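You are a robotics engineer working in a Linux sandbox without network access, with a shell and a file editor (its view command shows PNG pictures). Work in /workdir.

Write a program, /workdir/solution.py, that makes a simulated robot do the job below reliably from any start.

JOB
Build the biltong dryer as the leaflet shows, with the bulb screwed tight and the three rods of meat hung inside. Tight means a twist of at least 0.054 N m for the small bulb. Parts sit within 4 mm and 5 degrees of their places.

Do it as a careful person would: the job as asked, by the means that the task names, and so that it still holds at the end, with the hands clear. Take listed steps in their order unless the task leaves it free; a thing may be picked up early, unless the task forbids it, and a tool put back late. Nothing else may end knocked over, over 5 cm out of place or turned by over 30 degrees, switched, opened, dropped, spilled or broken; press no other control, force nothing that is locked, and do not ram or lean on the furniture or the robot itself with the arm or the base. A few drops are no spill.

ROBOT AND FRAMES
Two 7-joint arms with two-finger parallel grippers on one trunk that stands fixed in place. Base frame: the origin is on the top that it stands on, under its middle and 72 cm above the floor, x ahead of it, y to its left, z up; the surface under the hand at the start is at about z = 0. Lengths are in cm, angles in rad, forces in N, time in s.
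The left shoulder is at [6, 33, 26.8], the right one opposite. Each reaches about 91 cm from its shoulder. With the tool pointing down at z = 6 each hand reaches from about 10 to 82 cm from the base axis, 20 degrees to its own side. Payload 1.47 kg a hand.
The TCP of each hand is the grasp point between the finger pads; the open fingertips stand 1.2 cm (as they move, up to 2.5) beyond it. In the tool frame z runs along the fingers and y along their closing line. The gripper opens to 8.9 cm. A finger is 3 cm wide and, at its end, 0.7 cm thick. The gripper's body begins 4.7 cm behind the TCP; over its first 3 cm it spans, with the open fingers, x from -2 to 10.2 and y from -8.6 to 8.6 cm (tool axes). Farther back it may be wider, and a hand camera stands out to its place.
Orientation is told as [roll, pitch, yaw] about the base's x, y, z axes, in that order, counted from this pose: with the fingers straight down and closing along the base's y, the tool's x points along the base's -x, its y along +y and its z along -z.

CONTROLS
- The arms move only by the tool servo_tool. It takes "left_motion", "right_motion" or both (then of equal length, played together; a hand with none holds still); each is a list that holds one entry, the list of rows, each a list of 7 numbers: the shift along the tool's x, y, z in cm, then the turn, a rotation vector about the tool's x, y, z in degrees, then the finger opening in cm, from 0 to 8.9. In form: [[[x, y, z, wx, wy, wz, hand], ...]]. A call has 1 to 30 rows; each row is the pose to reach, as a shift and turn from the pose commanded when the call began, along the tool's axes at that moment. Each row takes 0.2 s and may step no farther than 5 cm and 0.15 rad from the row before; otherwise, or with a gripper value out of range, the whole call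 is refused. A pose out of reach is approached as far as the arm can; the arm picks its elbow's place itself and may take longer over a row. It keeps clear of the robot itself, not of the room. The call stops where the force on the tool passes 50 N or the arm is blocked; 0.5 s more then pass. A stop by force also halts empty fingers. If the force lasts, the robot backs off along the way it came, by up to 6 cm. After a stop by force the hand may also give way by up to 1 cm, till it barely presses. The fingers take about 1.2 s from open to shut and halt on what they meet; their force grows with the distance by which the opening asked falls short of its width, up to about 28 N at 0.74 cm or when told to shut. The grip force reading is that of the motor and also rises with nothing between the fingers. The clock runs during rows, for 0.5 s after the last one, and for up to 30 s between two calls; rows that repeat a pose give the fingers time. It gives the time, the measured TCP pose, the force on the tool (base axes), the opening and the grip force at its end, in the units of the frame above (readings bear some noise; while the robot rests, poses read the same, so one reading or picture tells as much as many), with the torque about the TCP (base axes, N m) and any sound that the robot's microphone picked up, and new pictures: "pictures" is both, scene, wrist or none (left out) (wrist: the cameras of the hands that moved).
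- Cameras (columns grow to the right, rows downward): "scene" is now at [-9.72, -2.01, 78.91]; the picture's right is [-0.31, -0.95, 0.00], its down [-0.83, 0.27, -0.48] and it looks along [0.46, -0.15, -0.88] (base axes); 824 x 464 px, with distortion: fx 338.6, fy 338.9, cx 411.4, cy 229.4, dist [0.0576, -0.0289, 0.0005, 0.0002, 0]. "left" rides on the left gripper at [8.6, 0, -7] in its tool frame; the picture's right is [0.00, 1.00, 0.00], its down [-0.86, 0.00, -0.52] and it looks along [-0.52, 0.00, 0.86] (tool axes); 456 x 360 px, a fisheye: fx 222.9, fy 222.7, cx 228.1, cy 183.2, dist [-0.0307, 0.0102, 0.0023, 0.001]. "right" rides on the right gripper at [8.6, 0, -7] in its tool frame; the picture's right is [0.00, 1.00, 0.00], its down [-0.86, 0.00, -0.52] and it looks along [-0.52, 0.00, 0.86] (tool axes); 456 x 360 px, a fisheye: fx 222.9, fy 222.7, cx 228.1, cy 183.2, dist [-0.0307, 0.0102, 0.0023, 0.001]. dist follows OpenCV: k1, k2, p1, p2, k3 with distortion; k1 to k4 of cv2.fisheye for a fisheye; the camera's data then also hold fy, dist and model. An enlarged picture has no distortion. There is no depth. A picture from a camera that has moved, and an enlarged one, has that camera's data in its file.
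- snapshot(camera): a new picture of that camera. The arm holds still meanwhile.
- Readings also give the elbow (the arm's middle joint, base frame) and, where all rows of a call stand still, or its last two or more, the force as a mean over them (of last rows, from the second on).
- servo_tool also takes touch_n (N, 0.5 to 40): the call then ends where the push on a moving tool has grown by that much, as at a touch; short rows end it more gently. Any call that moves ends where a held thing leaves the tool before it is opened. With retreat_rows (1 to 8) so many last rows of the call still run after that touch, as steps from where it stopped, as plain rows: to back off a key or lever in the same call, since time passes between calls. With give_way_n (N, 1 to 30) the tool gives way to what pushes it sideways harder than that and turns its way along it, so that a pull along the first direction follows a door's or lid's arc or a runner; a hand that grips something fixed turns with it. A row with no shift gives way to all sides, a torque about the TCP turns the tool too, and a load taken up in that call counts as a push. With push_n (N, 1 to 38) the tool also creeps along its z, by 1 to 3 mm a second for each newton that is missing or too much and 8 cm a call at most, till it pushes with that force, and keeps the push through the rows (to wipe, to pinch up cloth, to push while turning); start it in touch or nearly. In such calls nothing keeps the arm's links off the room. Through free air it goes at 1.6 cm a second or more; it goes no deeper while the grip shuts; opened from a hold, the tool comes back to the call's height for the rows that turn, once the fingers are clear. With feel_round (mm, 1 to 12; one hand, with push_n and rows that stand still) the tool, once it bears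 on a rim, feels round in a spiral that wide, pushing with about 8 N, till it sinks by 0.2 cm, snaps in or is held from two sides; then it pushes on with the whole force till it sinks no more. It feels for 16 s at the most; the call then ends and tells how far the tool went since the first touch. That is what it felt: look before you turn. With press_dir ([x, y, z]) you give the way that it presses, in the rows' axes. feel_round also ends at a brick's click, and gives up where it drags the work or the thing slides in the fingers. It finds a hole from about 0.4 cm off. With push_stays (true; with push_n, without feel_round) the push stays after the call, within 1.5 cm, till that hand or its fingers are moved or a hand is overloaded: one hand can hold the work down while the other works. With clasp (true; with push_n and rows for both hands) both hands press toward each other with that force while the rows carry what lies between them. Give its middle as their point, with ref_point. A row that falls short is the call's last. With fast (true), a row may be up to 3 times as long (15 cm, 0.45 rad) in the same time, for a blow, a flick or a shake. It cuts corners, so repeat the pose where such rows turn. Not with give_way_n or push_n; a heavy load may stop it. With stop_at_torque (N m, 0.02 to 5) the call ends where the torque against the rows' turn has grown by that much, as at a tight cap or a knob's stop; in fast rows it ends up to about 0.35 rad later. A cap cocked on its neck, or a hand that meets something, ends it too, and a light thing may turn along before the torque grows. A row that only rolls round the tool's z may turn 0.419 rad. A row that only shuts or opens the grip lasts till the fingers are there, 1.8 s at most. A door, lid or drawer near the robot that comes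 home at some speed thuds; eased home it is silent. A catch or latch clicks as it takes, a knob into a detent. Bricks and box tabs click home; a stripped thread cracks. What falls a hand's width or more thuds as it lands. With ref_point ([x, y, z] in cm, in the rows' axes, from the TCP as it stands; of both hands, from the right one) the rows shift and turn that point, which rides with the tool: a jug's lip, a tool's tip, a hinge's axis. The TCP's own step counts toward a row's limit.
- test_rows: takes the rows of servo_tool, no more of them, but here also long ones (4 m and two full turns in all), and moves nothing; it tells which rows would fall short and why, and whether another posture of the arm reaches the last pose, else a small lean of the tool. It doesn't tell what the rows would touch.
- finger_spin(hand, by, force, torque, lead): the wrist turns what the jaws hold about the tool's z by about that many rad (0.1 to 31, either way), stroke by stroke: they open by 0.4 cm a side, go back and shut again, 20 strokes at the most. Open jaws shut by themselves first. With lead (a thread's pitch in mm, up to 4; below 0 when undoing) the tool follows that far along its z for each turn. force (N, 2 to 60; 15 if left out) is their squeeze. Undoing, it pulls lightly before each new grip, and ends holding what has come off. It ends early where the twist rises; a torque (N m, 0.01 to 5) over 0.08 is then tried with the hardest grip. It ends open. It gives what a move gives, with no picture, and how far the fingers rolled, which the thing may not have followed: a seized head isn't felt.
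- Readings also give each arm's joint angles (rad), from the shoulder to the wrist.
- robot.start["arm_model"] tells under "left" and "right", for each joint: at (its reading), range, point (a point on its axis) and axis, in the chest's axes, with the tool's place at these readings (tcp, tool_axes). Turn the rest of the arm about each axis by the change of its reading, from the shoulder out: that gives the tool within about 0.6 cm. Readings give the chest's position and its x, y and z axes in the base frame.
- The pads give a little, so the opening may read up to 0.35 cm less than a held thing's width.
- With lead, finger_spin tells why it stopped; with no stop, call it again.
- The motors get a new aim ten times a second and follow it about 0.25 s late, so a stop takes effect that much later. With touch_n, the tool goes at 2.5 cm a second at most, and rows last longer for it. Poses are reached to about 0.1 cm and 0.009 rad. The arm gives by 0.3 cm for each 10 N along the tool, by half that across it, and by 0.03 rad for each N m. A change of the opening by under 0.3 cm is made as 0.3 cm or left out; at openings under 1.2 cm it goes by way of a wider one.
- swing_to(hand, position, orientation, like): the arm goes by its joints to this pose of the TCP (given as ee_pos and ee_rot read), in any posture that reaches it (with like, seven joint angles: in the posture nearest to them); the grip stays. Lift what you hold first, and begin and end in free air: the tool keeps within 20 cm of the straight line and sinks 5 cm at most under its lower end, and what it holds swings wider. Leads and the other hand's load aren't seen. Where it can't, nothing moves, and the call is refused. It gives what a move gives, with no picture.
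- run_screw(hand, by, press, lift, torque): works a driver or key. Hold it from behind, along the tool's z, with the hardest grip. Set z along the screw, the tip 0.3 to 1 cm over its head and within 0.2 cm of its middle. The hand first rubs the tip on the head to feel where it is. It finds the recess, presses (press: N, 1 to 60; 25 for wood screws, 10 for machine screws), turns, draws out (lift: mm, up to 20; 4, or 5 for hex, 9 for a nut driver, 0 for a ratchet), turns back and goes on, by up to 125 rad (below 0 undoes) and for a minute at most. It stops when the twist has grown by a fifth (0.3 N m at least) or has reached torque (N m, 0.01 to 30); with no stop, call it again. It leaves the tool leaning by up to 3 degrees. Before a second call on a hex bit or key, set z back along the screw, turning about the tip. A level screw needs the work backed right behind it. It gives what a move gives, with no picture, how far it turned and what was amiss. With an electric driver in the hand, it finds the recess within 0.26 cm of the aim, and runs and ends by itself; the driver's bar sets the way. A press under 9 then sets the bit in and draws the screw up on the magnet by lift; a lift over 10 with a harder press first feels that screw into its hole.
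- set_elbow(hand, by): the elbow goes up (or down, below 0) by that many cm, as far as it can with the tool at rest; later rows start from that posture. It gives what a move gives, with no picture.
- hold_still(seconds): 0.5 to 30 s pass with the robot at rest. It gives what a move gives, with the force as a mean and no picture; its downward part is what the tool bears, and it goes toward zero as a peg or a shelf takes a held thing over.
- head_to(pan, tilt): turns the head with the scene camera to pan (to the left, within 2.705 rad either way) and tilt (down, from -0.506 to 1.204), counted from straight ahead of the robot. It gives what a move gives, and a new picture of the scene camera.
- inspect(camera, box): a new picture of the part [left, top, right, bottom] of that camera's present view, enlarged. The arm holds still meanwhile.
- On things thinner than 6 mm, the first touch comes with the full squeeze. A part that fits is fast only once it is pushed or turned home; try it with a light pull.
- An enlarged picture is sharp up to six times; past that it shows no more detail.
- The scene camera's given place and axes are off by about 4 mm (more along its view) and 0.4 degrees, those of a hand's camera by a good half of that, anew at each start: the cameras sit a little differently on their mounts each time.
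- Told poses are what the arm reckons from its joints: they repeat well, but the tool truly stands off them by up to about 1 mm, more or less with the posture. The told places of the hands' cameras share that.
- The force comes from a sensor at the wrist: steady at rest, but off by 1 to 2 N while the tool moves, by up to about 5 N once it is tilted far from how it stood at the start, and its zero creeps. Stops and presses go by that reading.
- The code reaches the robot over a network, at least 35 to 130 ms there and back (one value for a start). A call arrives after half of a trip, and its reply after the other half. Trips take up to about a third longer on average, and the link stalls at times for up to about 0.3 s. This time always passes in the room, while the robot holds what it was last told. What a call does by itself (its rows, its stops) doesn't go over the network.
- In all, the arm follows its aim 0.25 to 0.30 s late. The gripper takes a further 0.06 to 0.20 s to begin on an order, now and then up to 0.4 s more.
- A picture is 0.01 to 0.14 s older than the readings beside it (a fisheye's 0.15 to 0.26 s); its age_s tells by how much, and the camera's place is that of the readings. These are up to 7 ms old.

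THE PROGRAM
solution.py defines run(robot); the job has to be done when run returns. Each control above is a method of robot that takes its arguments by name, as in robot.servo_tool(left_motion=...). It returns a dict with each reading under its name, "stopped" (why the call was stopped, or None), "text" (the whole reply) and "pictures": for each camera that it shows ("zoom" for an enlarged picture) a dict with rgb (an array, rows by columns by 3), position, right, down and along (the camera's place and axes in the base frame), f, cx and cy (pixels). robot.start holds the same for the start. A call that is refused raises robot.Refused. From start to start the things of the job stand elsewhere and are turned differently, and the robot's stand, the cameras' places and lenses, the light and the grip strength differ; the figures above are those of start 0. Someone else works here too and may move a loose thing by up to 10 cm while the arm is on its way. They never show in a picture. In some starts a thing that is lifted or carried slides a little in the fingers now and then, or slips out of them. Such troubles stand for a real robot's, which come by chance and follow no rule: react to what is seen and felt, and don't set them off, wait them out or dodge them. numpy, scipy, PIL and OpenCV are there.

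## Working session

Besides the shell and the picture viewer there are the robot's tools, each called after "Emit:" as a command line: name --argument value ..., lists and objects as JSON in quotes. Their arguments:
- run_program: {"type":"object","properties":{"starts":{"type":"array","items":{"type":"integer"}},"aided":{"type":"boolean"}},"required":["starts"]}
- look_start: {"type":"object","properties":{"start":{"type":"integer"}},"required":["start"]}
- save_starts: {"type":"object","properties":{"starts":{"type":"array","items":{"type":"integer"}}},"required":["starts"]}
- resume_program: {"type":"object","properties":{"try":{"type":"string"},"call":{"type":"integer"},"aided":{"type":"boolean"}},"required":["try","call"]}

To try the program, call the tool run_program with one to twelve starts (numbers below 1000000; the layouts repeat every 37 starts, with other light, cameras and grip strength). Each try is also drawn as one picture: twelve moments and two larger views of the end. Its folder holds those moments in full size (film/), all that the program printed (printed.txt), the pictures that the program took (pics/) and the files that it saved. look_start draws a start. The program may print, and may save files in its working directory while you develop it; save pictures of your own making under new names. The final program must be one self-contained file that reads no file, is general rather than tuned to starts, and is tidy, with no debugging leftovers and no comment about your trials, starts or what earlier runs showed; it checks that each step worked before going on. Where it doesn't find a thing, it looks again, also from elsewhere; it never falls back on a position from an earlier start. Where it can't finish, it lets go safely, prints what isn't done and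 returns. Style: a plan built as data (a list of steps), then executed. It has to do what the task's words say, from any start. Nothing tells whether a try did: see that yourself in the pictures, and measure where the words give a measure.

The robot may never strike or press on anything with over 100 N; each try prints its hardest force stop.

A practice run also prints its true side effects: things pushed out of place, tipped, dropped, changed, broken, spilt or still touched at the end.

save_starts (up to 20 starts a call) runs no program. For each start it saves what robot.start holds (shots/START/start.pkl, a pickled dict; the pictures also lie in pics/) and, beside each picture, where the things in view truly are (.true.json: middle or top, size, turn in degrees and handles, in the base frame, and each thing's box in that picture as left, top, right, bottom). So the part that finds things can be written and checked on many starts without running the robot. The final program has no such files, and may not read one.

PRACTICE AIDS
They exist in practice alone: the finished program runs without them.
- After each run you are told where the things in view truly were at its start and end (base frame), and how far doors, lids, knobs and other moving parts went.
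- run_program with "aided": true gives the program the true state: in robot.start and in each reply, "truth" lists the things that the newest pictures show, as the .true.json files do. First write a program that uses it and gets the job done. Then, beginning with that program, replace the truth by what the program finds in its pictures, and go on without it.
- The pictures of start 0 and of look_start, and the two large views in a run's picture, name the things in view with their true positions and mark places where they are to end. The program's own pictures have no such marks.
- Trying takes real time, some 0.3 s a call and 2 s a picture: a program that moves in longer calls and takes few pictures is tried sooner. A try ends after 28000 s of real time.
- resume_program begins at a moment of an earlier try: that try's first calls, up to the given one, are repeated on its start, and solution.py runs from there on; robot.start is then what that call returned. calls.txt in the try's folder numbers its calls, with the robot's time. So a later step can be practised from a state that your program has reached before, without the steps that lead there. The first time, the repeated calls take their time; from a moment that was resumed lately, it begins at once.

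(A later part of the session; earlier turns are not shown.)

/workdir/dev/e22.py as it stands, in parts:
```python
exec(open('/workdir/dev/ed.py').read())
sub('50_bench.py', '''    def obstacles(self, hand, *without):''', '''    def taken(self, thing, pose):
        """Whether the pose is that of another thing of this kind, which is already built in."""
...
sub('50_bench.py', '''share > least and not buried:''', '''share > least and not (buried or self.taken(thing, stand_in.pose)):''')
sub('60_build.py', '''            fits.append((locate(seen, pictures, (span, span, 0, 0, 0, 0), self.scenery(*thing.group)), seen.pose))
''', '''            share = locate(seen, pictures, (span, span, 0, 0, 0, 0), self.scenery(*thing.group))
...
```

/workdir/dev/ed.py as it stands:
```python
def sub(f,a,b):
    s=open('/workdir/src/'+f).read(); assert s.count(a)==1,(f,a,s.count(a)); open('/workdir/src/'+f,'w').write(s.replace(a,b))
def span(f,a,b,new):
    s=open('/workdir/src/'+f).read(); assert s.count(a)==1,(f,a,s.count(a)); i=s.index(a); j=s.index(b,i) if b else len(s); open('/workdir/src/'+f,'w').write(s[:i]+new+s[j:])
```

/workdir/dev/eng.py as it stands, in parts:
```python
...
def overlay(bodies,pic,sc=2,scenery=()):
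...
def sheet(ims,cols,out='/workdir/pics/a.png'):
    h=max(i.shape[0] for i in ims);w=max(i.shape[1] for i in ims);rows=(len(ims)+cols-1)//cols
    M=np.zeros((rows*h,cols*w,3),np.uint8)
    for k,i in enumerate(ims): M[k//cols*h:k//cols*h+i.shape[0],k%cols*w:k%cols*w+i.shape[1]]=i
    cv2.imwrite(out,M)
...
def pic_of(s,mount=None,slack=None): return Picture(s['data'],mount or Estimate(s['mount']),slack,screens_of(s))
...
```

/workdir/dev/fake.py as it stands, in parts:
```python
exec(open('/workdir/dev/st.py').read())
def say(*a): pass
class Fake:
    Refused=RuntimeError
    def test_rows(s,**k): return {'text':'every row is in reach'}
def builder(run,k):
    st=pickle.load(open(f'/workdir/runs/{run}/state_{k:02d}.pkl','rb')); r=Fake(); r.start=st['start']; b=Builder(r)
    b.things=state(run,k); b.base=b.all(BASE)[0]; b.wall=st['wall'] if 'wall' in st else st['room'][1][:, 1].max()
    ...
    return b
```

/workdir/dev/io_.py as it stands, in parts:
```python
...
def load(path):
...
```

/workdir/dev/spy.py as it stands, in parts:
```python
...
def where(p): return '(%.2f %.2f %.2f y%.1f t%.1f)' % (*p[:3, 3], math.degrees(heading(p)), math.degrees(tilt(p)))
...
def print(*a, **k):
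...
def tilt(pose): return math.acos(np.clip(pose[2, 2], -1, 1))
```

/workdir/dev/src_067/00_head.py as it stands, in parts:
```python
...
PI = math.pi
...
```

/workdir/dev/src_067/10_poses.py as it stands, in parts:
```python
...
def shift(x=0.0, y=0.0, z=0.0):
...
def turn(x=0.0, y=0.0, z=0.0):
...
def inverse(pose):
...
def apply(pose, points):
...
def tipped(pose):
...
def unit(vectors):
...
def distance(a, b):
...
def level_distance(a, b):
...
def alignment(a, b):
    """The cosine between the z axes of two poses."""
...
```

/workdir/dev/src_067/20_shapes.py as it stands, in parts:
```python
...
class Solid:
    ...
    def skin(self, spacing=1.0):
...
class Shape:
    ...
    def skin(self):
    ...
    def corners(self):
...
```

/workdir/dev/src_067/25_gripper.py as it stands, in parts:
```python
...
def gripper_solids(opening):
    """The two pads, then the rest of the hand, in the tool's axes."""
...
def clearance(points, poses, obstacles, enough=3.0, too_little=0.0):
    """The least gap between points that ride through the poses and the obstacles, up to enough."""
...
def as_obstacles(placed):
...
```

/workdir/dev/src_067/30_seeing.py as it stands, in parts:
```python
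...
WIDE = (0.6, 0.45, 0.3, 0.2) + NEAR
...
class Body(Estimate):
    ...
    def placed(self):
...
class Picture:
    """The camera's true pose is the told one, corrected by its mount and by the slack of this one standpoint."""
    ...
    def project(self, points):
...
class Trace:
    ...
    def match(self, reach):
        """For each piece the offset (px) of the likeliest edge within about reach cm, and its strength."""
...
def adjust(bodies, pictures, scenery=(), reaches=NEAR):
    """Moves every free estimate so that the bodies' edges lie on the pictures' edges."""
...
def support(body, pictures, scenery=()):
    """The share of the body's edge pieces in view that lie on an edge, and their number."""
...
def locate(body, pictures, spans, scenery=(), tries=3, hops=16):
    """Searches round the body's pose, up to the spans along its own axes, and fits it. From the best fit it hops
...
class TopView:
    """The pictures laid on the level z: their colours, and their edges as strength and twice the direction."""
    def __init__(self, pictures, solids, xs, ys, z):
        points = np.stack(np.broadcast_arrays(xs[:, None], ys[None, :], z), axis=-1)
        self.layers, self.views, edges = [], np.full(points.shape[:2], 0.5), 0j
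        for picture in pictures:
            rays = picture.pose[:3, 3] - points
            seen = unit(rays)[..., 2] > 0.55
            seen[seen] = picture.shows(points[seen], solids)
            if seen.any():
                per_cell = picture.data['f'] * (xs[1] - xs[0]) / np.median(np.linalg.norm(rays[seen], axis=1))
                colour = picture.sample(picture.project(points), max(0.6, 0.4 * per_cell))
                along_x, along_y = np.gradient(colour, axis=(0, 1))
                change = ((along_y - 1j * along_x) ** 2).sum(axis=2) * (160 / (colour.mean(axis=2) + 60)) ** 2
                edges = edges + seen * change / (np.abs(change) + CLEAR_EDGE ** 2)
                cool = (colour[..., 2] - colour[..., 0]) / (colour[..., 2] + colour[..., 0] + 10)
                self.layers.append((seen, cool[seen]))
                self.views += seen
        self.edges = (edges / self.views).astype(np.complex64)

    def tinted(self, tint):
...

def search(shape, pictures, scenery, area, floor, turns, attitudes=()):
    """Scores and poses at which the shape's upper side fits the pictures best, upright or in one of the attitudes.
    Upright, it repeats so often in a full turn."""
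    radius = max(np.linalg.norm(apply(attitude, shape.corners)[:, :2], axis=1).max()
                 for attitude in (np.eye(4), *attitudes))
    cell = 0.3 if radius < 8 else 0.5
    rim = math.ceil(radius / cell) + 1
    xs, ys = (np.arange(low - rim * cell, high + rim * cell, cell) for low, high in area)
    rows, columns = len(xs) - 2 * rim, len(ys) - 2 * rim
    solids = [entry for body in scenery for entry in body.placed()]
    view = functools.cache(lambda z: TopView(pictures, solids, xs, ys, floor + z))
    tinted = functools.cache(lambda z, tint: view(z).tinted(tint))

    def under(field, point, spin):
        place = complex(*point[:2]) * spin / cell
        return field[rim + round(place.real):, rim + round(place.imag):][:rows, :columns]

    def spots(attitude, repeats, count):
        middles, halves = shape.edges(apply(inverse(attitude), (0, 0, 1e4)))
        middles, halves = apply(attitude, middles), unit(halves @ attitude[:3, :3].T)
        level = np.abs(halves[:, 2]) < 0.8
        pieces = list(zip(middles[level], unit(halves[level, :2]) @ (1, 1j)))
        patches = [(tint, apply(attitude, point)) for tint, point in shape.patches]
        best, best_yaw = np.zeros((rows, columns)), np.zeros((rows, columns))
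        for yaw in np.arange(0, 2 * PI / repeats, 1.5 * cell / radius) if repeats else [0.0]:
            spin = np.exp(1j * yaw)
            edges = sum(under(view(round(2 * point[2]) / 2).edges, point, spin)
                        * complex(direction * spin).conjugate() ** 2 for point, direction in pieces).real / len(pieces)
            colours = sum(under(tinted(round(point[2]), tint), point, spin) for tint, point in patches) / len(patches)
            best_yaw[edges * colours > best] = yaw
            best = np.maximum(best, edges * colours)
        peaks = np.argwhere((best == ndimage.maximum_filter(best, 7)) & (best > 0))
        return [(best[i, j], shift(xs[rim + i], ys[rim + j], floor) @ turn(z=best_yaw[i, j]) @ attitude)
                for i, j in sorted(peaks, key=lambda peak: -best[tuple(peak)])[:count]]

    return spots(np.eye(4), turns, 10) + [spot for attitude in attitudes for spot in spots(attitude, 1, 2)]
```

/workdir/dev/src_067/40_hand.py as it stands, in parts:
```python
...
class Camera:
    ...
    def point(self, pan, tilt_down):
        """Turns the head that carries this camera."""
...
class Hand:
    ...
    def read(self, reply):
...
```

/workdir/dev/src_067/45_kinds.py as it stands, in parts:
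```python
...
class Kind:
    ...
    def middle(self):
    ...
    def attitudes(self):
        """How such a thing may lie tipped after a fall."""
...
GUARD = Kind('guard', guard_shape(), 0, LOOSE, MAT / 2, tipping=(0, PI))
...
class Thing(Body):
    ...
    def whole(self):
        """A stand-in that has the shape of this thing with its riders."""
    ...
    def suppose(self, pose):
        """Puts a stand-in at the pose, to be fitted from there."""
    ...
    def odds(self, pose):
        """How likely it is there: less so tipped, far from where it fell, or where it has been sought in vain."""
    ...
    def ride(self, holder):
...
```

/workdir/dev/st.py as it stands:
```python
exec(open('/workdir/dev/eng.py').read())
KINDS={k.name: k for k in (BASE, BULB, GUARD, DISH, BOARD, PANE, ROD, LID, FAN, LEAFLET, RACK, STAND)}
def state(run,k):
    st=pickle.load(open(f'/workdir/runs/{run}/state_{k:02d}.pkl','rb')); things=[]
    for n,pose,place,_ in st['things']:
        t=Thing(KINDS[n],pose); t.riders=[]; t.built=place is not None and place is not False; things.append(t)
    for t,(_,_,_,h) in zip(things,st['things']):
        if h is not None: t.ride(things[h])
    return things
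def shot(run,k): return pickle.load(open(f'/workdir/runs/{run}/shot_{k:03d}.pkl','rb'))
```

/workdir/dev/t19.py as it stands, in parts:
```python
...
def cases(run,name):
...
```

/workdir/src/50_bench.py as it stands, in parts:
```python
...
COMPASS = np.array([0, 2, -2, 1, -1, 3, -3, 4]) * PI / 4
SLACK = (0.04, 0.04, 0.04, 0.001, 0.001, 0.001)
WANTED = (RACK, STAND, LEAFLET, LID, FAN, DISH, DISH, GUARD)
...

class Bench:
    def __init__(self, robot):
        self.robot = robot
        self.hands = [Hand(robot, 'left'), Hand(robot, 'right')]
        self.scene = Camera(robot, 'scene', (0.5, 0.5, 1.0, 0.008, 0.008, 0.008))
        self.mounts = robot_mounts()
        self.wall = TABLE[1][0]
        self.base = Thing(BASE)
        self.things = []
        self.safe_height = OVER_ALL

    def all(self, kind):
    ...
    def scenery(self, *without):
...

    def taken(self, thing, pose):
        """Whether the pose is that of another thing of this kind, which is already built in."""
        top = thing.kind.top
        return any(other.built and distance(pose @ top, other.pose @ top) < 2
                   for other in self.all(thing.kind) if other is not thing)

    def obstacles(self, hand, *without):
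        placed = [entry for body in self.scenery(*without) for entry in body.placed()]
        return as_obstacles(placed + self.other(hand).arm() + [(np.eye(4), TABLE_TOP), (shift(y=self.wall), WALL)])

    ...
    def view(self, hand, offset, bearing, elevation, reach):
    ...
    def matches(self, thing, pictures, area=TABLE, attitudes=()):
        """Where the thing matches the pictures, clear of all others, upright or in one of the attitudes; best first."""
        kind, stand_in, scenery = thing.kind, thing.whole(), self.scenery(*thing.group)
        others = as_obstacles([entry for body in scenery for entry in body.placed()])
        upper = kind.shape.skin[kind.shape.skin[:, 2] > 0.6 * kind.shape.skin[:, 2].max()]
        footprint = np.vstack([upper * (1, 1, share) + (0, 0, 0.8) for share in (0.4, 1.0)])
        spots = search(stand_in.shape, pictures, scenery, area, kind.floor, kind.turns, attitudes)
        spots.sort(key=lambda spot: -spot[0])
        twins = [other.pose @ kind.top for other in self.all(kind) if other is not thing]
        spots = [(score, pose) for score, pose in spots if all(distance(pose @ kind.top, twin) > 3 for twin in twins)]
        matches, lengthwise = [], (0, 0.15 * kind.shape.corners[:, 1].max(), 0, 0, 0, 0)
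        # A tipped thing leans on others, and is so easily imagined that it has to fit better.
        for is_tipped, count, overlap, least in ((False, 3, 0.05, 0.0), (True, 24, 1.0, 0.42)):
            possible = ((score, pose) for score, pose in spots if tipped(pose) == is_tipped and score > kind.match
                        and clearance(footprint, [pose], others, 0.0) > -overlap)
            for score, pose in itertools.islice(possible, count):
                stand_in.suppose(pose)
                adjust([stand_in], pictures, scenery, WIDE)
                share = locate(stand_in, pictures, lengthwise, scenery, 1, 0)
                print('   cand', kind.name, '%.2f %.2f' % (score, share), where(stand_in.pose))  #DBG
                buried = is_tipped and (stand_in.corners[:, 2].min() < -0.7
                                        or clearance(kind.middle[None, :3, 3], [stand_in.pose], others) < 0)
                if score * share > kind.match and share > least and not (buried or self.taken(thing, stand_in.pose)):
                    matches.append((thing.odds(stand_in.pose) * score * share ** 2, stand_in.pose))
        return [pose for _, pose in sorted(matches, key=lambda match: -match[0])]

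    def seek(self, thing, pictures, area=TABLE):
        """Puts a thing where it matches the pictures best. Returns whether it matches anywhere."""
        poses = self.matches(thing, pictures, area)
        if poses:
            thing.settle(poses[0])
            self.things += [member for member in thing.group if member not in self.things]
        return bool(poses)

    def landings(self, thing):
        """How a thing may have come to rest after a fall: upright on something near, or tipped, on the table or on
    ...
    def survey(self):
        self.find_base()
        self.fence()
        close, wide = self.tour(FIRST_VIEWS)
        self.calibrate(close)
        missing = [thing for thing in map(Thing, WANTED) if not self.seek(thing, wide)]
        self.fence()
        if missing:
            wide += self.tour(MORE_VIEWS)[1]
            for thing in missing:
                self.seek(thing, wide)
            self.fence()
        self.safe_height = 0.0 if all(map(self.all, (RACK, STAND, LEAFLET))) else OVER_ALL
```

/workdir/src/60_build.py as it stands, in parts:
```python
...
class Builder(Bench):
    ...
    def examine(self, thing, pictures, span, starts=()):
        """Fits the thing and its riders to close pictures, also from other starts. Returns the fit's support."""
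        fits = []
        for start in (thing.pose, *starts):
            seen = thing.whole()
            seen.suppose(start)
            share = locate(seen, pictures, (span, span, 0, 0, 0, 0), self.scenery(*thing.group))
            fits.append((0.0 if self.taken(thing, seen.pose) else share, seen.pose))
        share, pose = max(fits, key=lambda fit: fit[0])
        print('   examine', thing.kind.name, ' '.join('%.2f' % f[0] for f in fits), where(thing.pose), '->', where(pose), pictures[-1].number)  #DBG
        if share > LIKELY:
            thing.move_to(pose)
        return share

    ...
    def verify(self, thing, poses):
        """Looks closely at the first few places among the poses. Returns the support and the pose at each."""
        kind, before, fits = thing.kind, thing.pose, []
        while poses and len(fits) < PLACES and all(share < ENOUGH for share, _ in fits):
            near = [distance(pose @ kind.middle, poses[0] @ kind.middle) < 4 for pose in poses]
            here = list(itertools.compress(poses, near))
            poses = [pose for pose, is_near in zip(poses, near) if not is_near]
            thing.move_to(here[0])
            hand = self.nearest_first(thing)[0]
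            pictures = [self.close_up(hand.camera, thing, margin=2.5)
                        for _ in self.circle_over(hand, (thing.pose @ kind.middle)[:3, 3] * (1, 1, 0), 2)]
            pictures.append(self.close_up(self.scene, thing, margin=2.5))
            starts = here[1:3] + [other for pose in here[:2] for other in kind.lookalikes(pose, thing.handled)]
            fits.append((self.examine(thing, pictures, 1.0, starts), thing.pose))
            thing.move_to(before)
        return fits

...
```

```bash
cd /workdir && cat > dev/t82.py <<'EOF'
exec(open('/workdir/dev/fake.py').read())
b=builder('068_start151',1)
mount={'scene':b.scene.mount,'left':b.hands[0].camera.mount}
P='/workdir/runs/067_start151/pics/'
def pic(n):
    d=load(P+n); cam=n.split('_')[1]; scr=[]
    if cam=='left':
        pose=Picture(d,mount[cam]).told@inverse(b.hands[0].camera_place); scr=[(pose,s) for s in gripper_solids(7.2)]
    return Picture(d,mount[cam],None,scr)
pics=[pic(n) for n in ('139_left','140_scene','143_left','147_left','152_left','157_scene')]
g=b.all(GUARD)[0]; g.handled=True; sc=b.scenery(g)
best=None
for yaw in np.arange(0,2*PI,PI/6):
    s=g.whole(); s.suppose(shift(14.3,15.5,2.57)@turn(z=yaw)@turn(y=PI/2)@shift(z=-3.3)); adjust([s],pics,sc,WIDE); sh=locate(s,pics,(.5,.5,0,0,0,0),sc,1,0)
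    print('%.0f %.2f'%(math.degrees(yaw),sh),where(s.pose),s.pose[:3,2])
    if not best or sh>best[0]: best=(sh,s)
s=best[1]
ims=[]
for p in pics:
    im=overlay([s],p,4,sc); c=(p.project(np.array([14.3,15.5,2.6]))*4).astype(int); im=np.pad(im,((200,200),(200,200),(0,0))); ims.append(im[max(c[1],0):c[1]+400,max(c[0],0):c[0]+400])
sheet(ims,3)
x,y=g.pose[:2,3]
print(b.matches(g,pics,((x-18,x+18),(y-18,y+18)),b.landings(g)))
EOF
time python dev/t82.py
```

```text
0 0.34 (10.84 15.83 2.64 y-1.2 t95.5) [ 0.995 -0.02  -0.096]
30 0.35 (11.69 13.93 2.54 y31.0 t89.1) [0.857 0.515 0.015]
60 0.31 (12.51 12.96 2.44 y53.8 t85.4) [0.593 0.801 0.081]
90 0.30 (14.28 12.25 2.51 y89.0 t89.8) [0.018 1.    0.003]
120 0.56 (15.90 12.90 2.19 y121.0 t87.2) [-0.514  0.856  0.049]
150 0.31 (17.02 13.93 2.50 y150.4 t88.8) [-0.869  0.494  0.022]
180 0.32 (17.37 15.34 2.37 y176.0 t86.9) [-0.996  0.071  0.053]
210 0.32 (17.28 17.14 2.58 y-151.9 t92.2) [-0.881 -0.471 -0.038]
240 0.31 (16.27 18.29 2.55 y-125.4 t93.0) [-0.577 -0.815 -0.052]
270 0.37 (13.78 18.97 2.01 y-88.0 t90.4) [ 0.035 -0.999 -0.008]
300 0.54 (12.55 18.56 2.38 y-60.3 t89.6) [ 0.495 -0.869  0.006]
330 0.30 (11.79 17.63 2.27 y-36.2 t88.9) [ 0.806 -0.591  0.019]
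   cand guard 0.22 0.32 (23.68 34.58 2.44 y161.4 t5.6)
   cand guard 0.19 0.29 (24.04 33.84 2.00 y36.5 t5.9)
   cand guard 0.14 0.33 (-1.57 33.04 0.26 y0.0 t2.8)
   cand guard 0.26 0.23 (24.72 25.71 1.67 y-42.7 t22.6)
   cand guard 0.24 0.25 (24.74 25.77 1.49 y-74.0 t18.1)
   cand guard 0.23 0.33 (26.57 37.20 1.20 y-131.6 t28.2)
   cand guard 0.23 0.24 (29.87 25.46 1.56 y-147.3 t28.1)
   cand guard 0.23 0.23 (29.32 25.70 1.47 y-120.7 t20.5)
   cand guard 0.22 0.32 (25.76 17.01 1.73 y-119.6 t40.9)
   cand guard 0.21 0.32 (24.38 35.91 0.72 y-84.1 t5.1)
   cand guard 0.20 0.34 (24.01 25.76 1.25 y-16.7 t47.0)
   cand guard 0.19 0.31 (22.29 36.34 0.62 y-104.6 t6.1)
   cand guard 0.18 0.25 (27.23 25.84 0.80 y-88.6 t15.6)
   cand guard 0.17 0.28 (26.12 17.11 1.51 y-127.1 t46.9)
[]
real	0m14.606s
user	0m17.677s
sys	0m0.179s
```

View /workdir/pics/a.png

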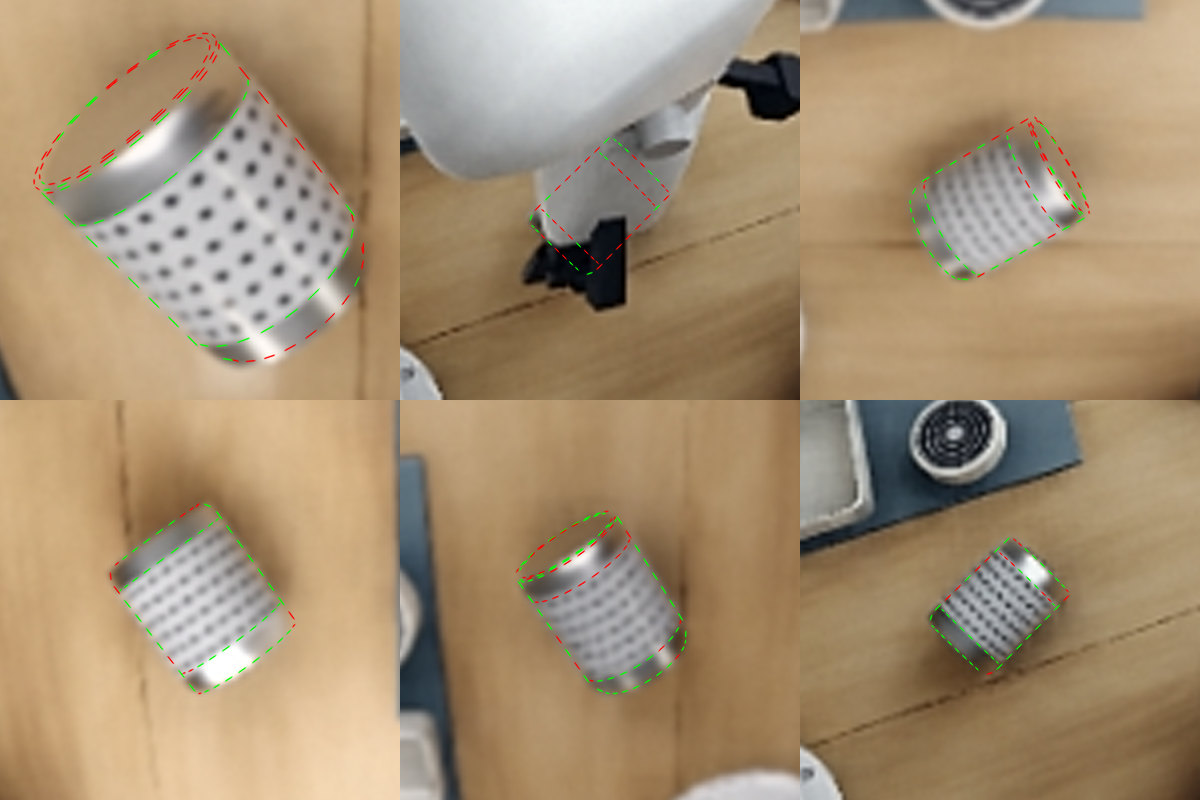

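```bash
cd /workdir && cat > dev/bench.py <<'EOF'
import os; os.environ['OMP_NUM_THREADS']=os.environ['OPENBLAS_NUM_THREADS']='1'
exec(open('/workdir/dev/fake.py').read())
cv2.setNumThreads(1)
C=json.load(open('/workdir/dev/cases.json'))
C[73]['true']=[52.88,22.85,2.7,0,36.4]
C.append(dict(run='068_start151',step=1,kind='guard',at=[11.3,20.9,8,0,0],true=[15.9,12.9,2.4,121,90],pics=None))
def setup(n):
    c=C[n]; run=c['run']; b=builder(run,c['step']); kind=KINDS[c['kind']]
    first=min(int(f[-6:-4]) for f in glob.glob(f'/workdir/runs/{run}/state_*.pkl'))
    old=state(run,first)
    cands=[t for t in b.all(kind) if not t.built]; thing=cands[0]; thing.ride(None); thing.handled=True
    at=shift(c['at'][0],c['at'][1],0)@turn(z=math.radians(c['at'][3]))
    if level_distance(at,thing.pose)>4: thing.pose=at
    mount={'scene':b.scene.mount,'left':b.hands[0].camera.mount,'right':b.hands[1].camera.mount}
    if c['pics']: pics=[pic_of(shot(run,k)) for k in range(c['pics'][0],c['pics'][1]+1)]
    else:
        P='/workdir/runs/067_start151/pics/'; pics=[]
        for name in ('139_left','140_scene','143_left','147_left','152_left','157_scene'):
            d=load(P+name); cam=name.split('_')[1]; scr=[]
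            if cam=='left':
                pose=Picture(d,mount[cam]).told@inverse(b.hands[0].camera_place); scr=[(pose,s) for s in gripper_solids(7.2)]
            pics.append(Picture(d,mount[cam],None,scr))
    wide=[]
    for k in range(2,30):
        if not os.path.exists(f'/workdir/runs/{run}/shot_{k:03d}.pkl'): break
        s=shot(run,k)
        if s['tag']: break
        if s['data'].get('model') in ('fisheye','radial'): wide.append(pic_of(s,mount[s['camera']]))
    b.surveyed=wide; b.layout=[(t,o.pose) for t,o in zip(b.things,old)]
    return c,b,thing,pics
def is_true(c,thing,pose,tol=1.5,ang=14):
    if not c['true']: return False
    t=c['true']
    for p in (pose,pose@thing.kind.flip) if not thing.kind.turns else (pose,):
        if np.linalg.norm(p[:3,3]-t[:3])<tol and abs(math.degrees(tilt(p))-t[4])<ang: return True
    return False
EOF
cat > dev/t83.py <<'EOF'
exec(open('/workdir/dev/bench.py').read())
src=open('/workdir/src/30_seeing.py').read(); src=src[src.index('def search('):]
src=src.replace('attitudes=()):','attitudes=(), earlier=(), weights=(0,1)):').replace('''    def under(''','''    news = functools.cache(lambda z: TopView(earlier, solids, xs, ys, floor + z).edges)

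    def under(''')
a=src.index('        best, best_yaw = np.zeros'); 
src=src[:a]+'''        best, best_yaw = np.zeros((2, rows, columns)), np.zeros((2, rows, columns))
        for yaw in np.arange(0, 2 * PI / repeats, 1.5 * cell / radius) if repeats else [0.0]:
            spin = np.exp(1j * yaw)
            edges = sum(under(view(round(2 * point[2]) / 2).edges, point, spin)
                        * complex(direction * spin).conjugate() ** 2 for point, direction in pieces).real / len(pieces)
            old = sum(under(news(round(2 * point[2]) / 2), point, spin)
                        * complex(direction * spin).conjugate() ** 2 for point, direction in pieces).real / len(pieces)
            colours = sum(under(tinted(round(point[2]), tint), point, spin) for tint, point in patches) / len(patches)
            both = np.stack([edges * colours, (edges - np.maximum(old, 0)) * colours])
            best_yaw[both > best] = yaw
            best = np.maximum(best, both)
        out=[]
        for m in (0,1):
            peaks = np.argwhere((best[m] == ndimage.maximum_filter(best[m], 7)) & (best[m] > 0))
            out.append([(best[m][i, j], shift(xs[rim + i], ys[rim + j], floor) @ turn(z=best_yaw[m][i, j]) @ attitude)
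                for i, j in sorted(peaks, key=lambda peak: -best[m][tuple(peak)])[:count]])
        return out
    return [spots(attitude, 1, 8) for attitude in attitudes]
'''
exec(src)
for n in map(int,sys.argv[1:]):
    c,b,thing,pics=setup(n); x,y=thing.pose[:2,3]; t0=time.time()
    gone=[e for t,p in b.layout if t is thing or t.built and t is not b.base for e in Body(t.shape,p).placed()]
    earlier=[Picture(p.data,p.mount,None,p.screens+gone) for p in b.surveyed]
    out=search(thing.shape,pics,b.scenery(thing),((x-18,x+18),(y-18,y+18)),thing.kind.floor,thing.kind.turns,[l for l in b.landings(thing) if tipped(l)],earlier)
    pickle.dump(out,open(f'/tmp/spots_{n}.pkl','wb')); print(n,len(earlier),'%.0f s'%(time.time()-t0),flush=True)
EOF
cat > dev/t84.py <<'EOF'
exec(open('/workdir/dev/bench.py').read())
def ranked(b,thing,spots,nms):
    kind=thing.kind; others=as_obstacles([e for body in b.scenery(thing) for e in body.placed()])
    upper = kind.shape.skin[kind.shape.skin[:, 2] > 0.6 * kind.shape.skin[:, 2].max()]
    footprint = np.vstack([upper * (1, 1, share) + (0, 0, 0.8) for share in (0.4, 1.0)])
    out=[]
    for s,p in sorted(spots,key=lambda s:-s[0]):
        if nms and any(distance(p@kind.middle,q@kind.middle)<1.5 and alignment(p,q)>0.95 for _,q in out): continue
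        if clearance(footprint,[p],others,0.0)>-1.0: out.append((s,p))
        if len(out)>=80: break
    return out
for n in map(int,sys.argv[1:]):
    if not os.path.exists(f'/tmp/spots_{n}.pkl'): continue
    c,b,thing,pics=setup(n); S=pickle.load(open(f'/tmp/spots_{n}.pkl','rb')); line=f"{n} {c['kind']:10s}"
    for m,count,nms in ((0,2,0),(0,8,1),(1,8,1)):
        R=ranked(b,thing,[s for a in S for s in a[m][:count]],nms)
        k=next((k for k,(s,p) in enumerate(R) if is_true(c,thing,p,2.2,16)),None)
        line+=' | %s %.2f top %.2f'%(k,R[k][0] if k is not None else 0,R[0][0])
    print(line,'' if c['true'] else where(R[0][1]),flush=True)
EOF
(timeout 420 python dev/t83.py 74 25 30 52 72 65 40 54 51 73 59 > /tmp/a.log 2>&1 &  timeout 420 python dev/t83.py 61 38 71 64 6 28 49 > /tmp/b.log 2>&1; wait); cat /tmp/a.log /tmp/b.log; python dev/t84.py 74 25 30 52 71 72 65 40 54 51 61 38 73 6 28 59 64 49
```

```text
74 7 9 s
25 7 10 s
30 7 17 s
52 7 10 s
72 7 10 s
65 7 104 s
40 7 107 s
54 7 57 s
51 7 15 s
61 7 15 s
38 7 16 s
71 7 10 s
64 7 48 s
6 7 99 s
28 7 55 s
49 7 49 s
74 guard      | None 0.00 top 0.26 | 7 0.19 top 0.26 | 1 0.16 top 0.17 
25 guard      | 1 0.21 top 0.21 | 1 0.21 top 0.21 | 1 0.19 top 0.20 
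30 guard      | 1 0.26 top 0.29 | 1 0.26 top 0.29 | 0 0.26 top 0.26 
52 guard      | 0 0.25 top 0.25 | 0 0.25 top 0.25 | 2 0.20 top 0.21 
71 guard      | None 0.00 top 0.25 | None 0.00 top 0.25 | None 0.00 top 0.23 (57.85 18.50 2.91 y98.9 t85.9)
72 guard      | None 0.00 top 0.21 | None 0.00 top 0.21 | None 0.00 top 0.19 (14.11 24.29 2.91 y-151.8 t85.9)
65 dish       | None 0.00 top 0.40 | None 0.00 top 0.40 | None 0.00 top 0.29 (29.56 15.78 3.35 y4.8 t94.5)
40 dish       | None 0.00 top 0.55 | None 0.00 top 0.55 | None 0.00 top 0.44 
54 dish       | None 0.00 top 0.58 | None 0.00 top 0.58 | None 0.00 top 0.58 
51 fan        | 3 0.26 top 0.29 | 2 0.26 top 0.29 | 1 0.24 top 0.24 
61 fan        | 3 0.28 top 0.32 | 2 0.28 top 0.32 | 0 0.27 top 0.27 
38 guard      | 0 0.36 top 0.36 | 0 0.36 top 0.36 | 0 0.35 top 0.35 
6 end board  | 2 0.25 top 0.25 | 1 0.25 top 0.25 | 0 0.24 top 0.24 
28 end board  | 0 0.41 top 0.41 | 0 0.41 top 0.41 | 0 0.40 top 0.40 
64 pane       | None 0.00 top 0.46 | None 0.00 top 0.46 | None 0.00 top 0.24 (28.56 2.04 3.46 y-11.5 t94.5)
49 pane       | 30 0.28 top 0.47 | 28 0.28 top 0.47 | 11 0.26 top 0.40 
```

```bash
cd /workdir && (timeout 500 python dev/t83.py 73 17 7 63 > /tmp/a.log 2>&1 &  timeout 500 python dev/t83.py 59 12 8 14 69 > /tmp/b.log 2>&1; wait); cat /tmp/a.log /tmp/b.log; python dev/t84.py 73 17 12 59 7 8 14 63 69; sed -n '/SLIP pane (36.02/,$p' runs/062_start139/log.txt | grep -v "cand\|elbow\|no reach" | cut -c1-170 | head -20
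```

```text
73 7 96 s
17 7 95 s
7 7 48 s
63 7 46 s
59 7 55 s
12 7 93 s
8 7 49 s
14 7 48 s
69 7 45 s
73 end board  | 33 0.21 top 0.28 | 18 0.21 top 0.28 | 0 0.19 top 0.19 
17 end board  | 0 0.30 top 0.30 | 0 0.30 top 0.30 | 0 0.28 top 0.28 
12 end board  | 6 0.26 top 0.28 | 4 0.26 top 0.28 | 0 0.25 top 0.25 
59 end board  | 0 0.35 top 0.35 | 0 0.35 top 0.35 | 0 0.33 top 0.33 
7 pane       | 38 0.27 top 0.41 | 28 0.27 top 0.41 | 13 0.22 top 0.30 
8 pane       | 5 0.38 top 0.41 | 3 0.38 top 0.41 | 3 0.38 top 0.40 
14 pane       | 8 0.35 top 0.39 | 9 0.34 top 0.39 | 3 0.27 top 0.29 
63 pane       | 5 0.43 top 0.49 | 5 0.44 top 0.49 | 10 0.29 top 0.47 
69 pane       | 3 0.53 top 0.54 | 2 0.53 top 0.54 | 13 0.25 top 0.43 
SLIP pane (36.02 0.12 31.78 y-90.0 t0.3) 837.9
slide the far pane down its grooves: the pane slipped from the fingers
   travel not possible right (40.26 -64.12 31.53 y-134.2 t2.9)
   travel not possible right (30.72 -68.37 32.02 y180.0 t11.5)
   examine pane 0.32 0.34 0.34 (61.45 -51.43 -0.11 y177.9 t1.3) -> (61.25 -51.52 -0.02 y177.6 t1.6) 160
slide the far pane down its grooves: neither hand can take the pane to its place
   travel not possible right (71.27 -66.15 31.65 y180.0 t2.9)
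   travel not possible right (65.35 -72.06 31.65 y90.0 t2.9)
   travel not possible right (69.54 -61.96 31.65 y-135.0 t2.9)
   travel not possible right (69.54 -70.33 31.65 y135.0 t2.9)
   examine pane 0.47 0.45 0.49 0.57 0.39 0.23 (65.46 -59.45 1.01 y-96.8 t88.6) -> (65.25 -60.62 -0.16 y-90.1 t89.9) 169
   travel not possible right (76.67 -28.01 31.65 y-90.0 t2.9)
   travel not possible right (76.67 -39.84 31.65 y90.0 t2.9)
   travel not possible right (80.85 -29.74 31.65 y-135.0 t2.9)
   travel not possible right (80.85 -38.11 31.65 y135.0 t2.9)
   travel not possible right (72.48 -38.11 31.65 y45.0 t2.9)
   examine pane 0.25 0.25 0.25 (76.59 -33.88 -0.05 y-179.8 t0.8) -> (76.60 -33.91 -0.20 y-179.4 t1.6) 171
   travel not possible right (67.42 -51.82 31.65 y180.0 t2.9)
   examine pane 0.35 0.33 0.34 (61.32 -51.97 -0.13 y178.3 t2.0) -> (61.36 -51.45 -0.26 y178.2 t1.8) 174
slide the far pane down its grooves: neither hand can take the pane to its place
```

```bash
cd /workdir && cat > dev/e23.py <<'EOF'
exec(open('/workdir/dev/ed.py').read())
sub('30_seeing.py', '''def search(shape, pictures, scenery, area, floor, turns, attitudes=()):
    """Scores and poses at which the shape's upper side fits the pictures best, upright or in one of the attitudes.
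    Upright, it repeats so often in a full turn."""''', '''def search(shape, pictures, scenery, area, floor, turns, attitudes=(), earlier=()):
    """Scores and poses at which the shape's upper side fits the pictures best, upright or in one of the attitudes.
    Upright, it repeats so often in a full turn. Tipped, it gains little from edges that earlier pictures show too."""''')
sub('30_seeing.py', '''    tinted = functools.cache(lambda z, tint: view(z).tinted(tint))
''', '''    new_edges = functools.cache(lambda z: view(z).edges - 0.9 * TopView(earlier, solids, xs, ys, floor + z).edges)
    tinted = functools.cache(lambda z, tint: view(z).tinted(tint))
''')
sub('30_seeing.py', '''        pieces = list(zip(middles[level], unit(halves[level, :2]) @ (1, 1j)))
''', '''        edges_at = new_edges if tipped(attitude) else lambda z: view(z).edges
        pieces = [(edges_at(round(2 * point[2]) / 2), point, complex(*unit(half[:2])))
                  for point, half in zip(middles[level], halves[level])]
''')
sub('30_seeing.py', '''            edges = sum(under(view(round(2 * point[2]) / 2).edges, point, spin)
                        * complex(direction * spin).conjugate() ** 2 for point, direction in pieces).real / len(pieces)
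''', '''            edges = sum(under(field, point, spin) * complex(direction * spin).conjugate() ** 2
                        for field, point, direction in pieces).real / len(pieces)
''')
sub('30_seeing.py', 'spots(attitude, 1, 2)]', 'spots(attitude, 1, 6)]')
sub('30_seeing.py', 'self.layers, self.views, edges = [], np.full(points.shape[:2], 0.5), 0j', 'self.layers, self.views, edges = [], np.full(points.shape[:2], 0.5), 0j')
span('50_bench.py', '    def taken(self, thing, pose):', '    def obstacles(self', '''    def possible(self, thing, pose):
        """Whether the thing can have that pose: not sunk into the table, and not where another is built in."""
        top = thing.kind.top
        sunk = tipped(pose) and apply(pose, thing.shape.corners)[:, 2].min() < -0.7
        return not (sunk or any(other.built and distance(pose @ top, other.pose @ top) < 2
                                for other in self.all(thing.kind) if other is not thing))

    def background(self, thing):
        """The survey's pictures, screened where this thing stood then, and any other that has been taken since."""
        gone = [entry for other, placed in self.layout if other in thing.group or other.handled for entry in placed]
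        return [Picture(picture.data, picture.mount, None, picture.screens + gone) for picture in self.surveyed]

    def staleness(self, thing, pose):
        """By how much more than chance a tipped thing's edges lie on ones that were there before it can have been."""
        share, _ = support(Body(thing.shape, pose), self.background(thing), self.scenery(thing))
        return max(0.0, share - CHANCE) if tipped(pose) else 0.0

''')
sub('50_bench.py', '''        self.things = []
''', '''        self.things, self.layout, self.surveyed = [], [], []
''')
sub('50_bench.py', '''SLACK = (''', '''CHANCE = 0.2
SLACK = (''')
span('50_bench.py', '        spots = search(stand_in.shape', '    def seek(self', '''        spots = search(stand_in.shape, pictures, scenery, area, kind.floor, kind.turns, attitudes,
                       self.background(thing))
        spots.sort(key=lambda spot: -spot[0])
        twins = [other.pose @ kind.top for other in self.all(kind) if other is not thing]
        spots = [(score, pose) for score, pose in spots if all(distance(pose @ kind.top, twin) > 3 for twin in twins)]
        matches, lengthwise = [], (0, 0.15 * kind.shape.corners[:, 1].max(), 0, 0, 0, 0)
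        # A tipped thing leans on others, and is so easily imagined that it has to fit better.
        for is_tipped, count, overlap in ((False, 3, 0.05), (True, 24, 1.0)):
            clear = ((score, pose) for score, pose in spots if tipped(pose) == is_tipped and score > kind.match
                     and clearance(footprint, [pose], others, 0.0) > -overlap)
            for score, pose in itertools.islice(distinct(clear, kind.middle) if is_tipped else clear, count):
                stand_in.suppose(pose)
                adjust([stand_in], pictures, scenery, WIDE)
                share = locate(stand_in, pictures, lengthwise, scenery, 1, 0)
                print('   cand', kind.name, '%.2f %.2f %.2f' % (score, share, self.staleness(thing, stand_in.pose)), where(stand_in.pose))  #DBG
                if is_tipped:
                    share -= self.staleness(thing, stand_in.pose)
                    fits = share > 0.38 and clearance(kind.middle[None, :3, 3], [stand_in.pose], others) > 0
                else:
                    fits = score * share > kind.match
                if fits and self.possible(thing, stand_in.pose):
                    matches.append((thing.odds(stand_in.pose) * score * share ** 2, stand_in.pose))
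        return [pose for _, pose in sorted(matches, key=lambda match: -match[0])]

''')
sub('50_bench.py', '''class Bench:''', '''def distinct(spots, middle):
    """The scored poses, without those that are much like one before."""
    kept = []
    for score, pose in spots:
        if not any(distance(pose @ middle, other @ middle) < 1.5 and alignment(pose, other) > 0.95 for other in kept):
            kept.append(pose)
            yield score, pose


class Bench:''')
sub('50_bench.py', '''        self.safe_height = 0.0 if all(''', '''        self.layout, self.surveyed = [(thing, thing.placed()) for thing in self.things], wide
        self.safe_height = 0.0 if all(''')
sub('60_build.py', '''fits.append((0.0 if self.taken(thing, seen.pose) else share, seen.pose))''', '''fits.append((share if self.possible(thing, seen.pose) else 0.0, seen.pose))''')
sub('60_build.py', '''            fits.append((self.examine(thing, pictures, 1.0, starts), thing.pose))
''', '''            share = self.examine(thing, pictures, 1.0, starts)
            fits.append((share - self.staleness(thing, thing.pose), thing.pose))
''')
EOF
python dev/e23.py && sed -i 's/b.surveyed=wide; b.layout=.*/b.surveyed=wide; b.layout=[(t,o.placed()) for t,o in zip(b.things,old)]\n    for t in b.things: t.handled=t.handled or t.built/' dev/bench.py && cat > dev/t85.py <<'EOF'
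exec(open('/workdir/dev/bench.py').read())
import builtins
lines=[]
def print(*a,**k): lines.append(' '.join(map(str,a)))
for n in map(int,sys.argv[1:]):
    c,b,thing,pics=setup(n); x,y=thing.pose[:2,3]; t0=time.time(); lines.clear()
    M=b.matches(thing,pics,((x-18,x+18),(y-18,y+18)),b.landings(thing))
    k=next((k for k,p in enumerate(M) if is_true(c,thing,p)),None)
    open(f'/tmp/cands_{n}.txt','w').write('\n'.join(lines)+'\n')
    good=sorted(lines,key=lambda l:-(float(l.split('(')[0].split()[-2])-float(l.split('(')[0].split()[-1])))[:1]
    builtins.print(n,c['kind'],'true at',k,'of',len(M),c['true'],'first',where(M[0]) if M else None,'|',good[0][8+len(c['kind']):] if good else '','%.0f s'%(time.time()-t0),flush=True)
EOF
(timeout 560 python dev/t85.py 74 73 25 30 52 71 72 65 7 63 51 61 64 > /tmp/a.log 2>&1 &  timeout 560 python dev/t85.py 49 69 14 8 12 59 28 38 40 > /tmp/b.log 2>&1; wait); cat /tmp/a.log /tmp/b.log
```

```text
74 guard true at 0 of 2 [15.9, 12.9, 2.4, 121, 90] first (12.54 18.56 2.39 y-60.4 t89.7) |  0.15 0.54 0.00 (12.54 18.56 2.39 y-60.4 t89.7) 16 s
73 end board true at None of 2 [52.88, 22.85, 2.7, 0, 36.4] first (51.19 22.89 1.64 y0.3 t28.6) |  0.17 0.53 0.11 (51.19 22.89 1.64 y0.3 t28.6) 57 s
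25 guard true at 0 of 14 [19.12, 11.52, 2.56, 1.4, 90.8] first (13.40 8.03 2.50 y31.3 t89.9) |  0.19 0.58 0.00 (13.40 8.03 2.50 y31.3 t89.9) 18 s
30 guard true at 0 of 10 [64.92, 28.04, 2.65, -12.7, 90.1] first (67.95 33.96 2.39 y-117.8 t90.0) |  0.17 0.64 0.00 (67.95 33.96 2.44 y-117.3 t90.5) 23 s
52 guard true at 0 of 8 [30.14, 9.45, 2.62, -18.7, 90.4] first (28.21 3.29 2.27 y72.2 t86.5) |  0.20 0.61 0.02 (28.21 3.29 2.27 y72.2 t86.5) 19 s
71 guard true at None of 10 None first (58.25 18.54 2.50 y100.6 t88.7) |  0.24 0.64 0.00 (58.25 18.54 2.50 y100.6 t88.7) 18 s
72 guard true at None of 9 None first (13.37 24.30 2.70 y-149.6 t91.4) |  0.18 0.58 0.05 (13.37 24.30 2.70 y-149.6 t91.4) 18 s
65 dish true at None of 11 None first (29.88 13.05 2.69 y-176.4 t87.9) |  0.25 0.78 0.00 (29.88 13.05 2.69 y-176.4 t87.9) 62 s
7 pane true at 0 of 2 [39.73, 26.19, 2.9, 0.4, 18.4] first (39.71 26.75 3.19 y-0.0 t19.2) |  0.20 0.48 0.06 (41.18 26.24 7.54 y-23.3 t105.9) 39 s
63 pane true at 0 of 14 [37.78, 22.97, 3.05, 0.1, 99.0] first (37.73 23.38 3.35 y179.5 t99.9) |  0.53 0.85 0.01 (37.73 23.38 3.35 y179.5 t99.9) 37 s
51 fan true at 1 of 16 [16.09, -5.69, 3.05, 56.2, 175.6] first (34.09 -19.71 5.35 y-177.0 t72.4) |  0.22 0.64 0.00 (15.49 -5.72 2.97 y-119.5 t177.5) 22 s
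61 fan true at 0 of 8 [37.92, 19.62, 2.76, -30.1, 177.8] first (38.11 19.72 2.92 y-92.8 t178.8) |  0.27 0.77 0.00 (38.11 19.72 2.92 y-92.8 t178.8) 24 s
64 pane true at None of 3 None first (28.65 2.09 3.74 y-9.5 t96.1) |  0.19 0.45 0.00 (54.04 -1.95 0.36 y168.6 t86.8) 38 s
49 pane true at None of 4 [39.56, 2.8, 1.97, -9.5, 26.6] first (36.98 11.85 3.81 y160.2 t90.7) |  0.31 0.72 0.03 (36.98 11.85 3.81 y160.2 t90.7) 39 s
69 pane true at None of 4 [40.89, 23.97, 3.34, -8.0, 92.3] first (39.56 23.82 5.76 y-7.4 t99.3) |  0.37 0.50 0.01 (39.56 23.82 5.76 y-7.4 t99.3) 36 s
14 pane true at 0 of 1 [34.78, 44.56, 3.34, -0.0, 18.0] first (35.99 44.66 3.06 y0.6 t13.0) |  0.30 0.62 0.12 (35.99 44.66 3.06 y0.6 t13.0) 38 s
8 pane true at 0 of 10 [27.57, -20.61, 4.47, -45.8, 102.6] first (27.59 -20.65 4.17 y135.1 t100.2) |  0.39 0.64 0.00 (27.59 -20.65 4.17 y135.1 t100.2) 37 s
12 end board true at None of 0 [48.21, 28.06, 2.64, 0.0, 18.0] first None |  0.21 0.39 0.02 (48.30 29.00 3.32 y0.7 t33.4) 62 s
59 end board true at 0 of 3 [40.53, 18.92, 0.38, 45.0, 38.8] first (40.56 18.99 0.36 y45.1 t39.0) |  0.33 0.83 0.00 (40.56 18.99 0.36 y45.1 t39.0) 42 s
28 end board true at 0 of 5 [34.6, 11.73, 1.81, 46.3, 85.9] first (34.56 11.63 1.85 y45.5 t86.7) |  0.40 0.58 0.00 (34.56 11.63 1.85 y45.5 t86.7) 43 s
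38 guard true at 0 of 17 [29.41, 12.34, 7.23, 33.1, 178.5] first (29.38 12.49 0.69 y109.3 t0.8) |  0.32 0.79 0.00 (29.38 12.49 0.68 y-0.0 t0.8) 23 s
40 dish true at None of 12 [38.36, 5.78, 3.04, -162.7, 170.9] first (37.89 6.14 0.24 y8.5 t8.5) |  0.45 0.58 0.03 (37.90 6.11 0.26 y8.5 t7.9) 65 s
```

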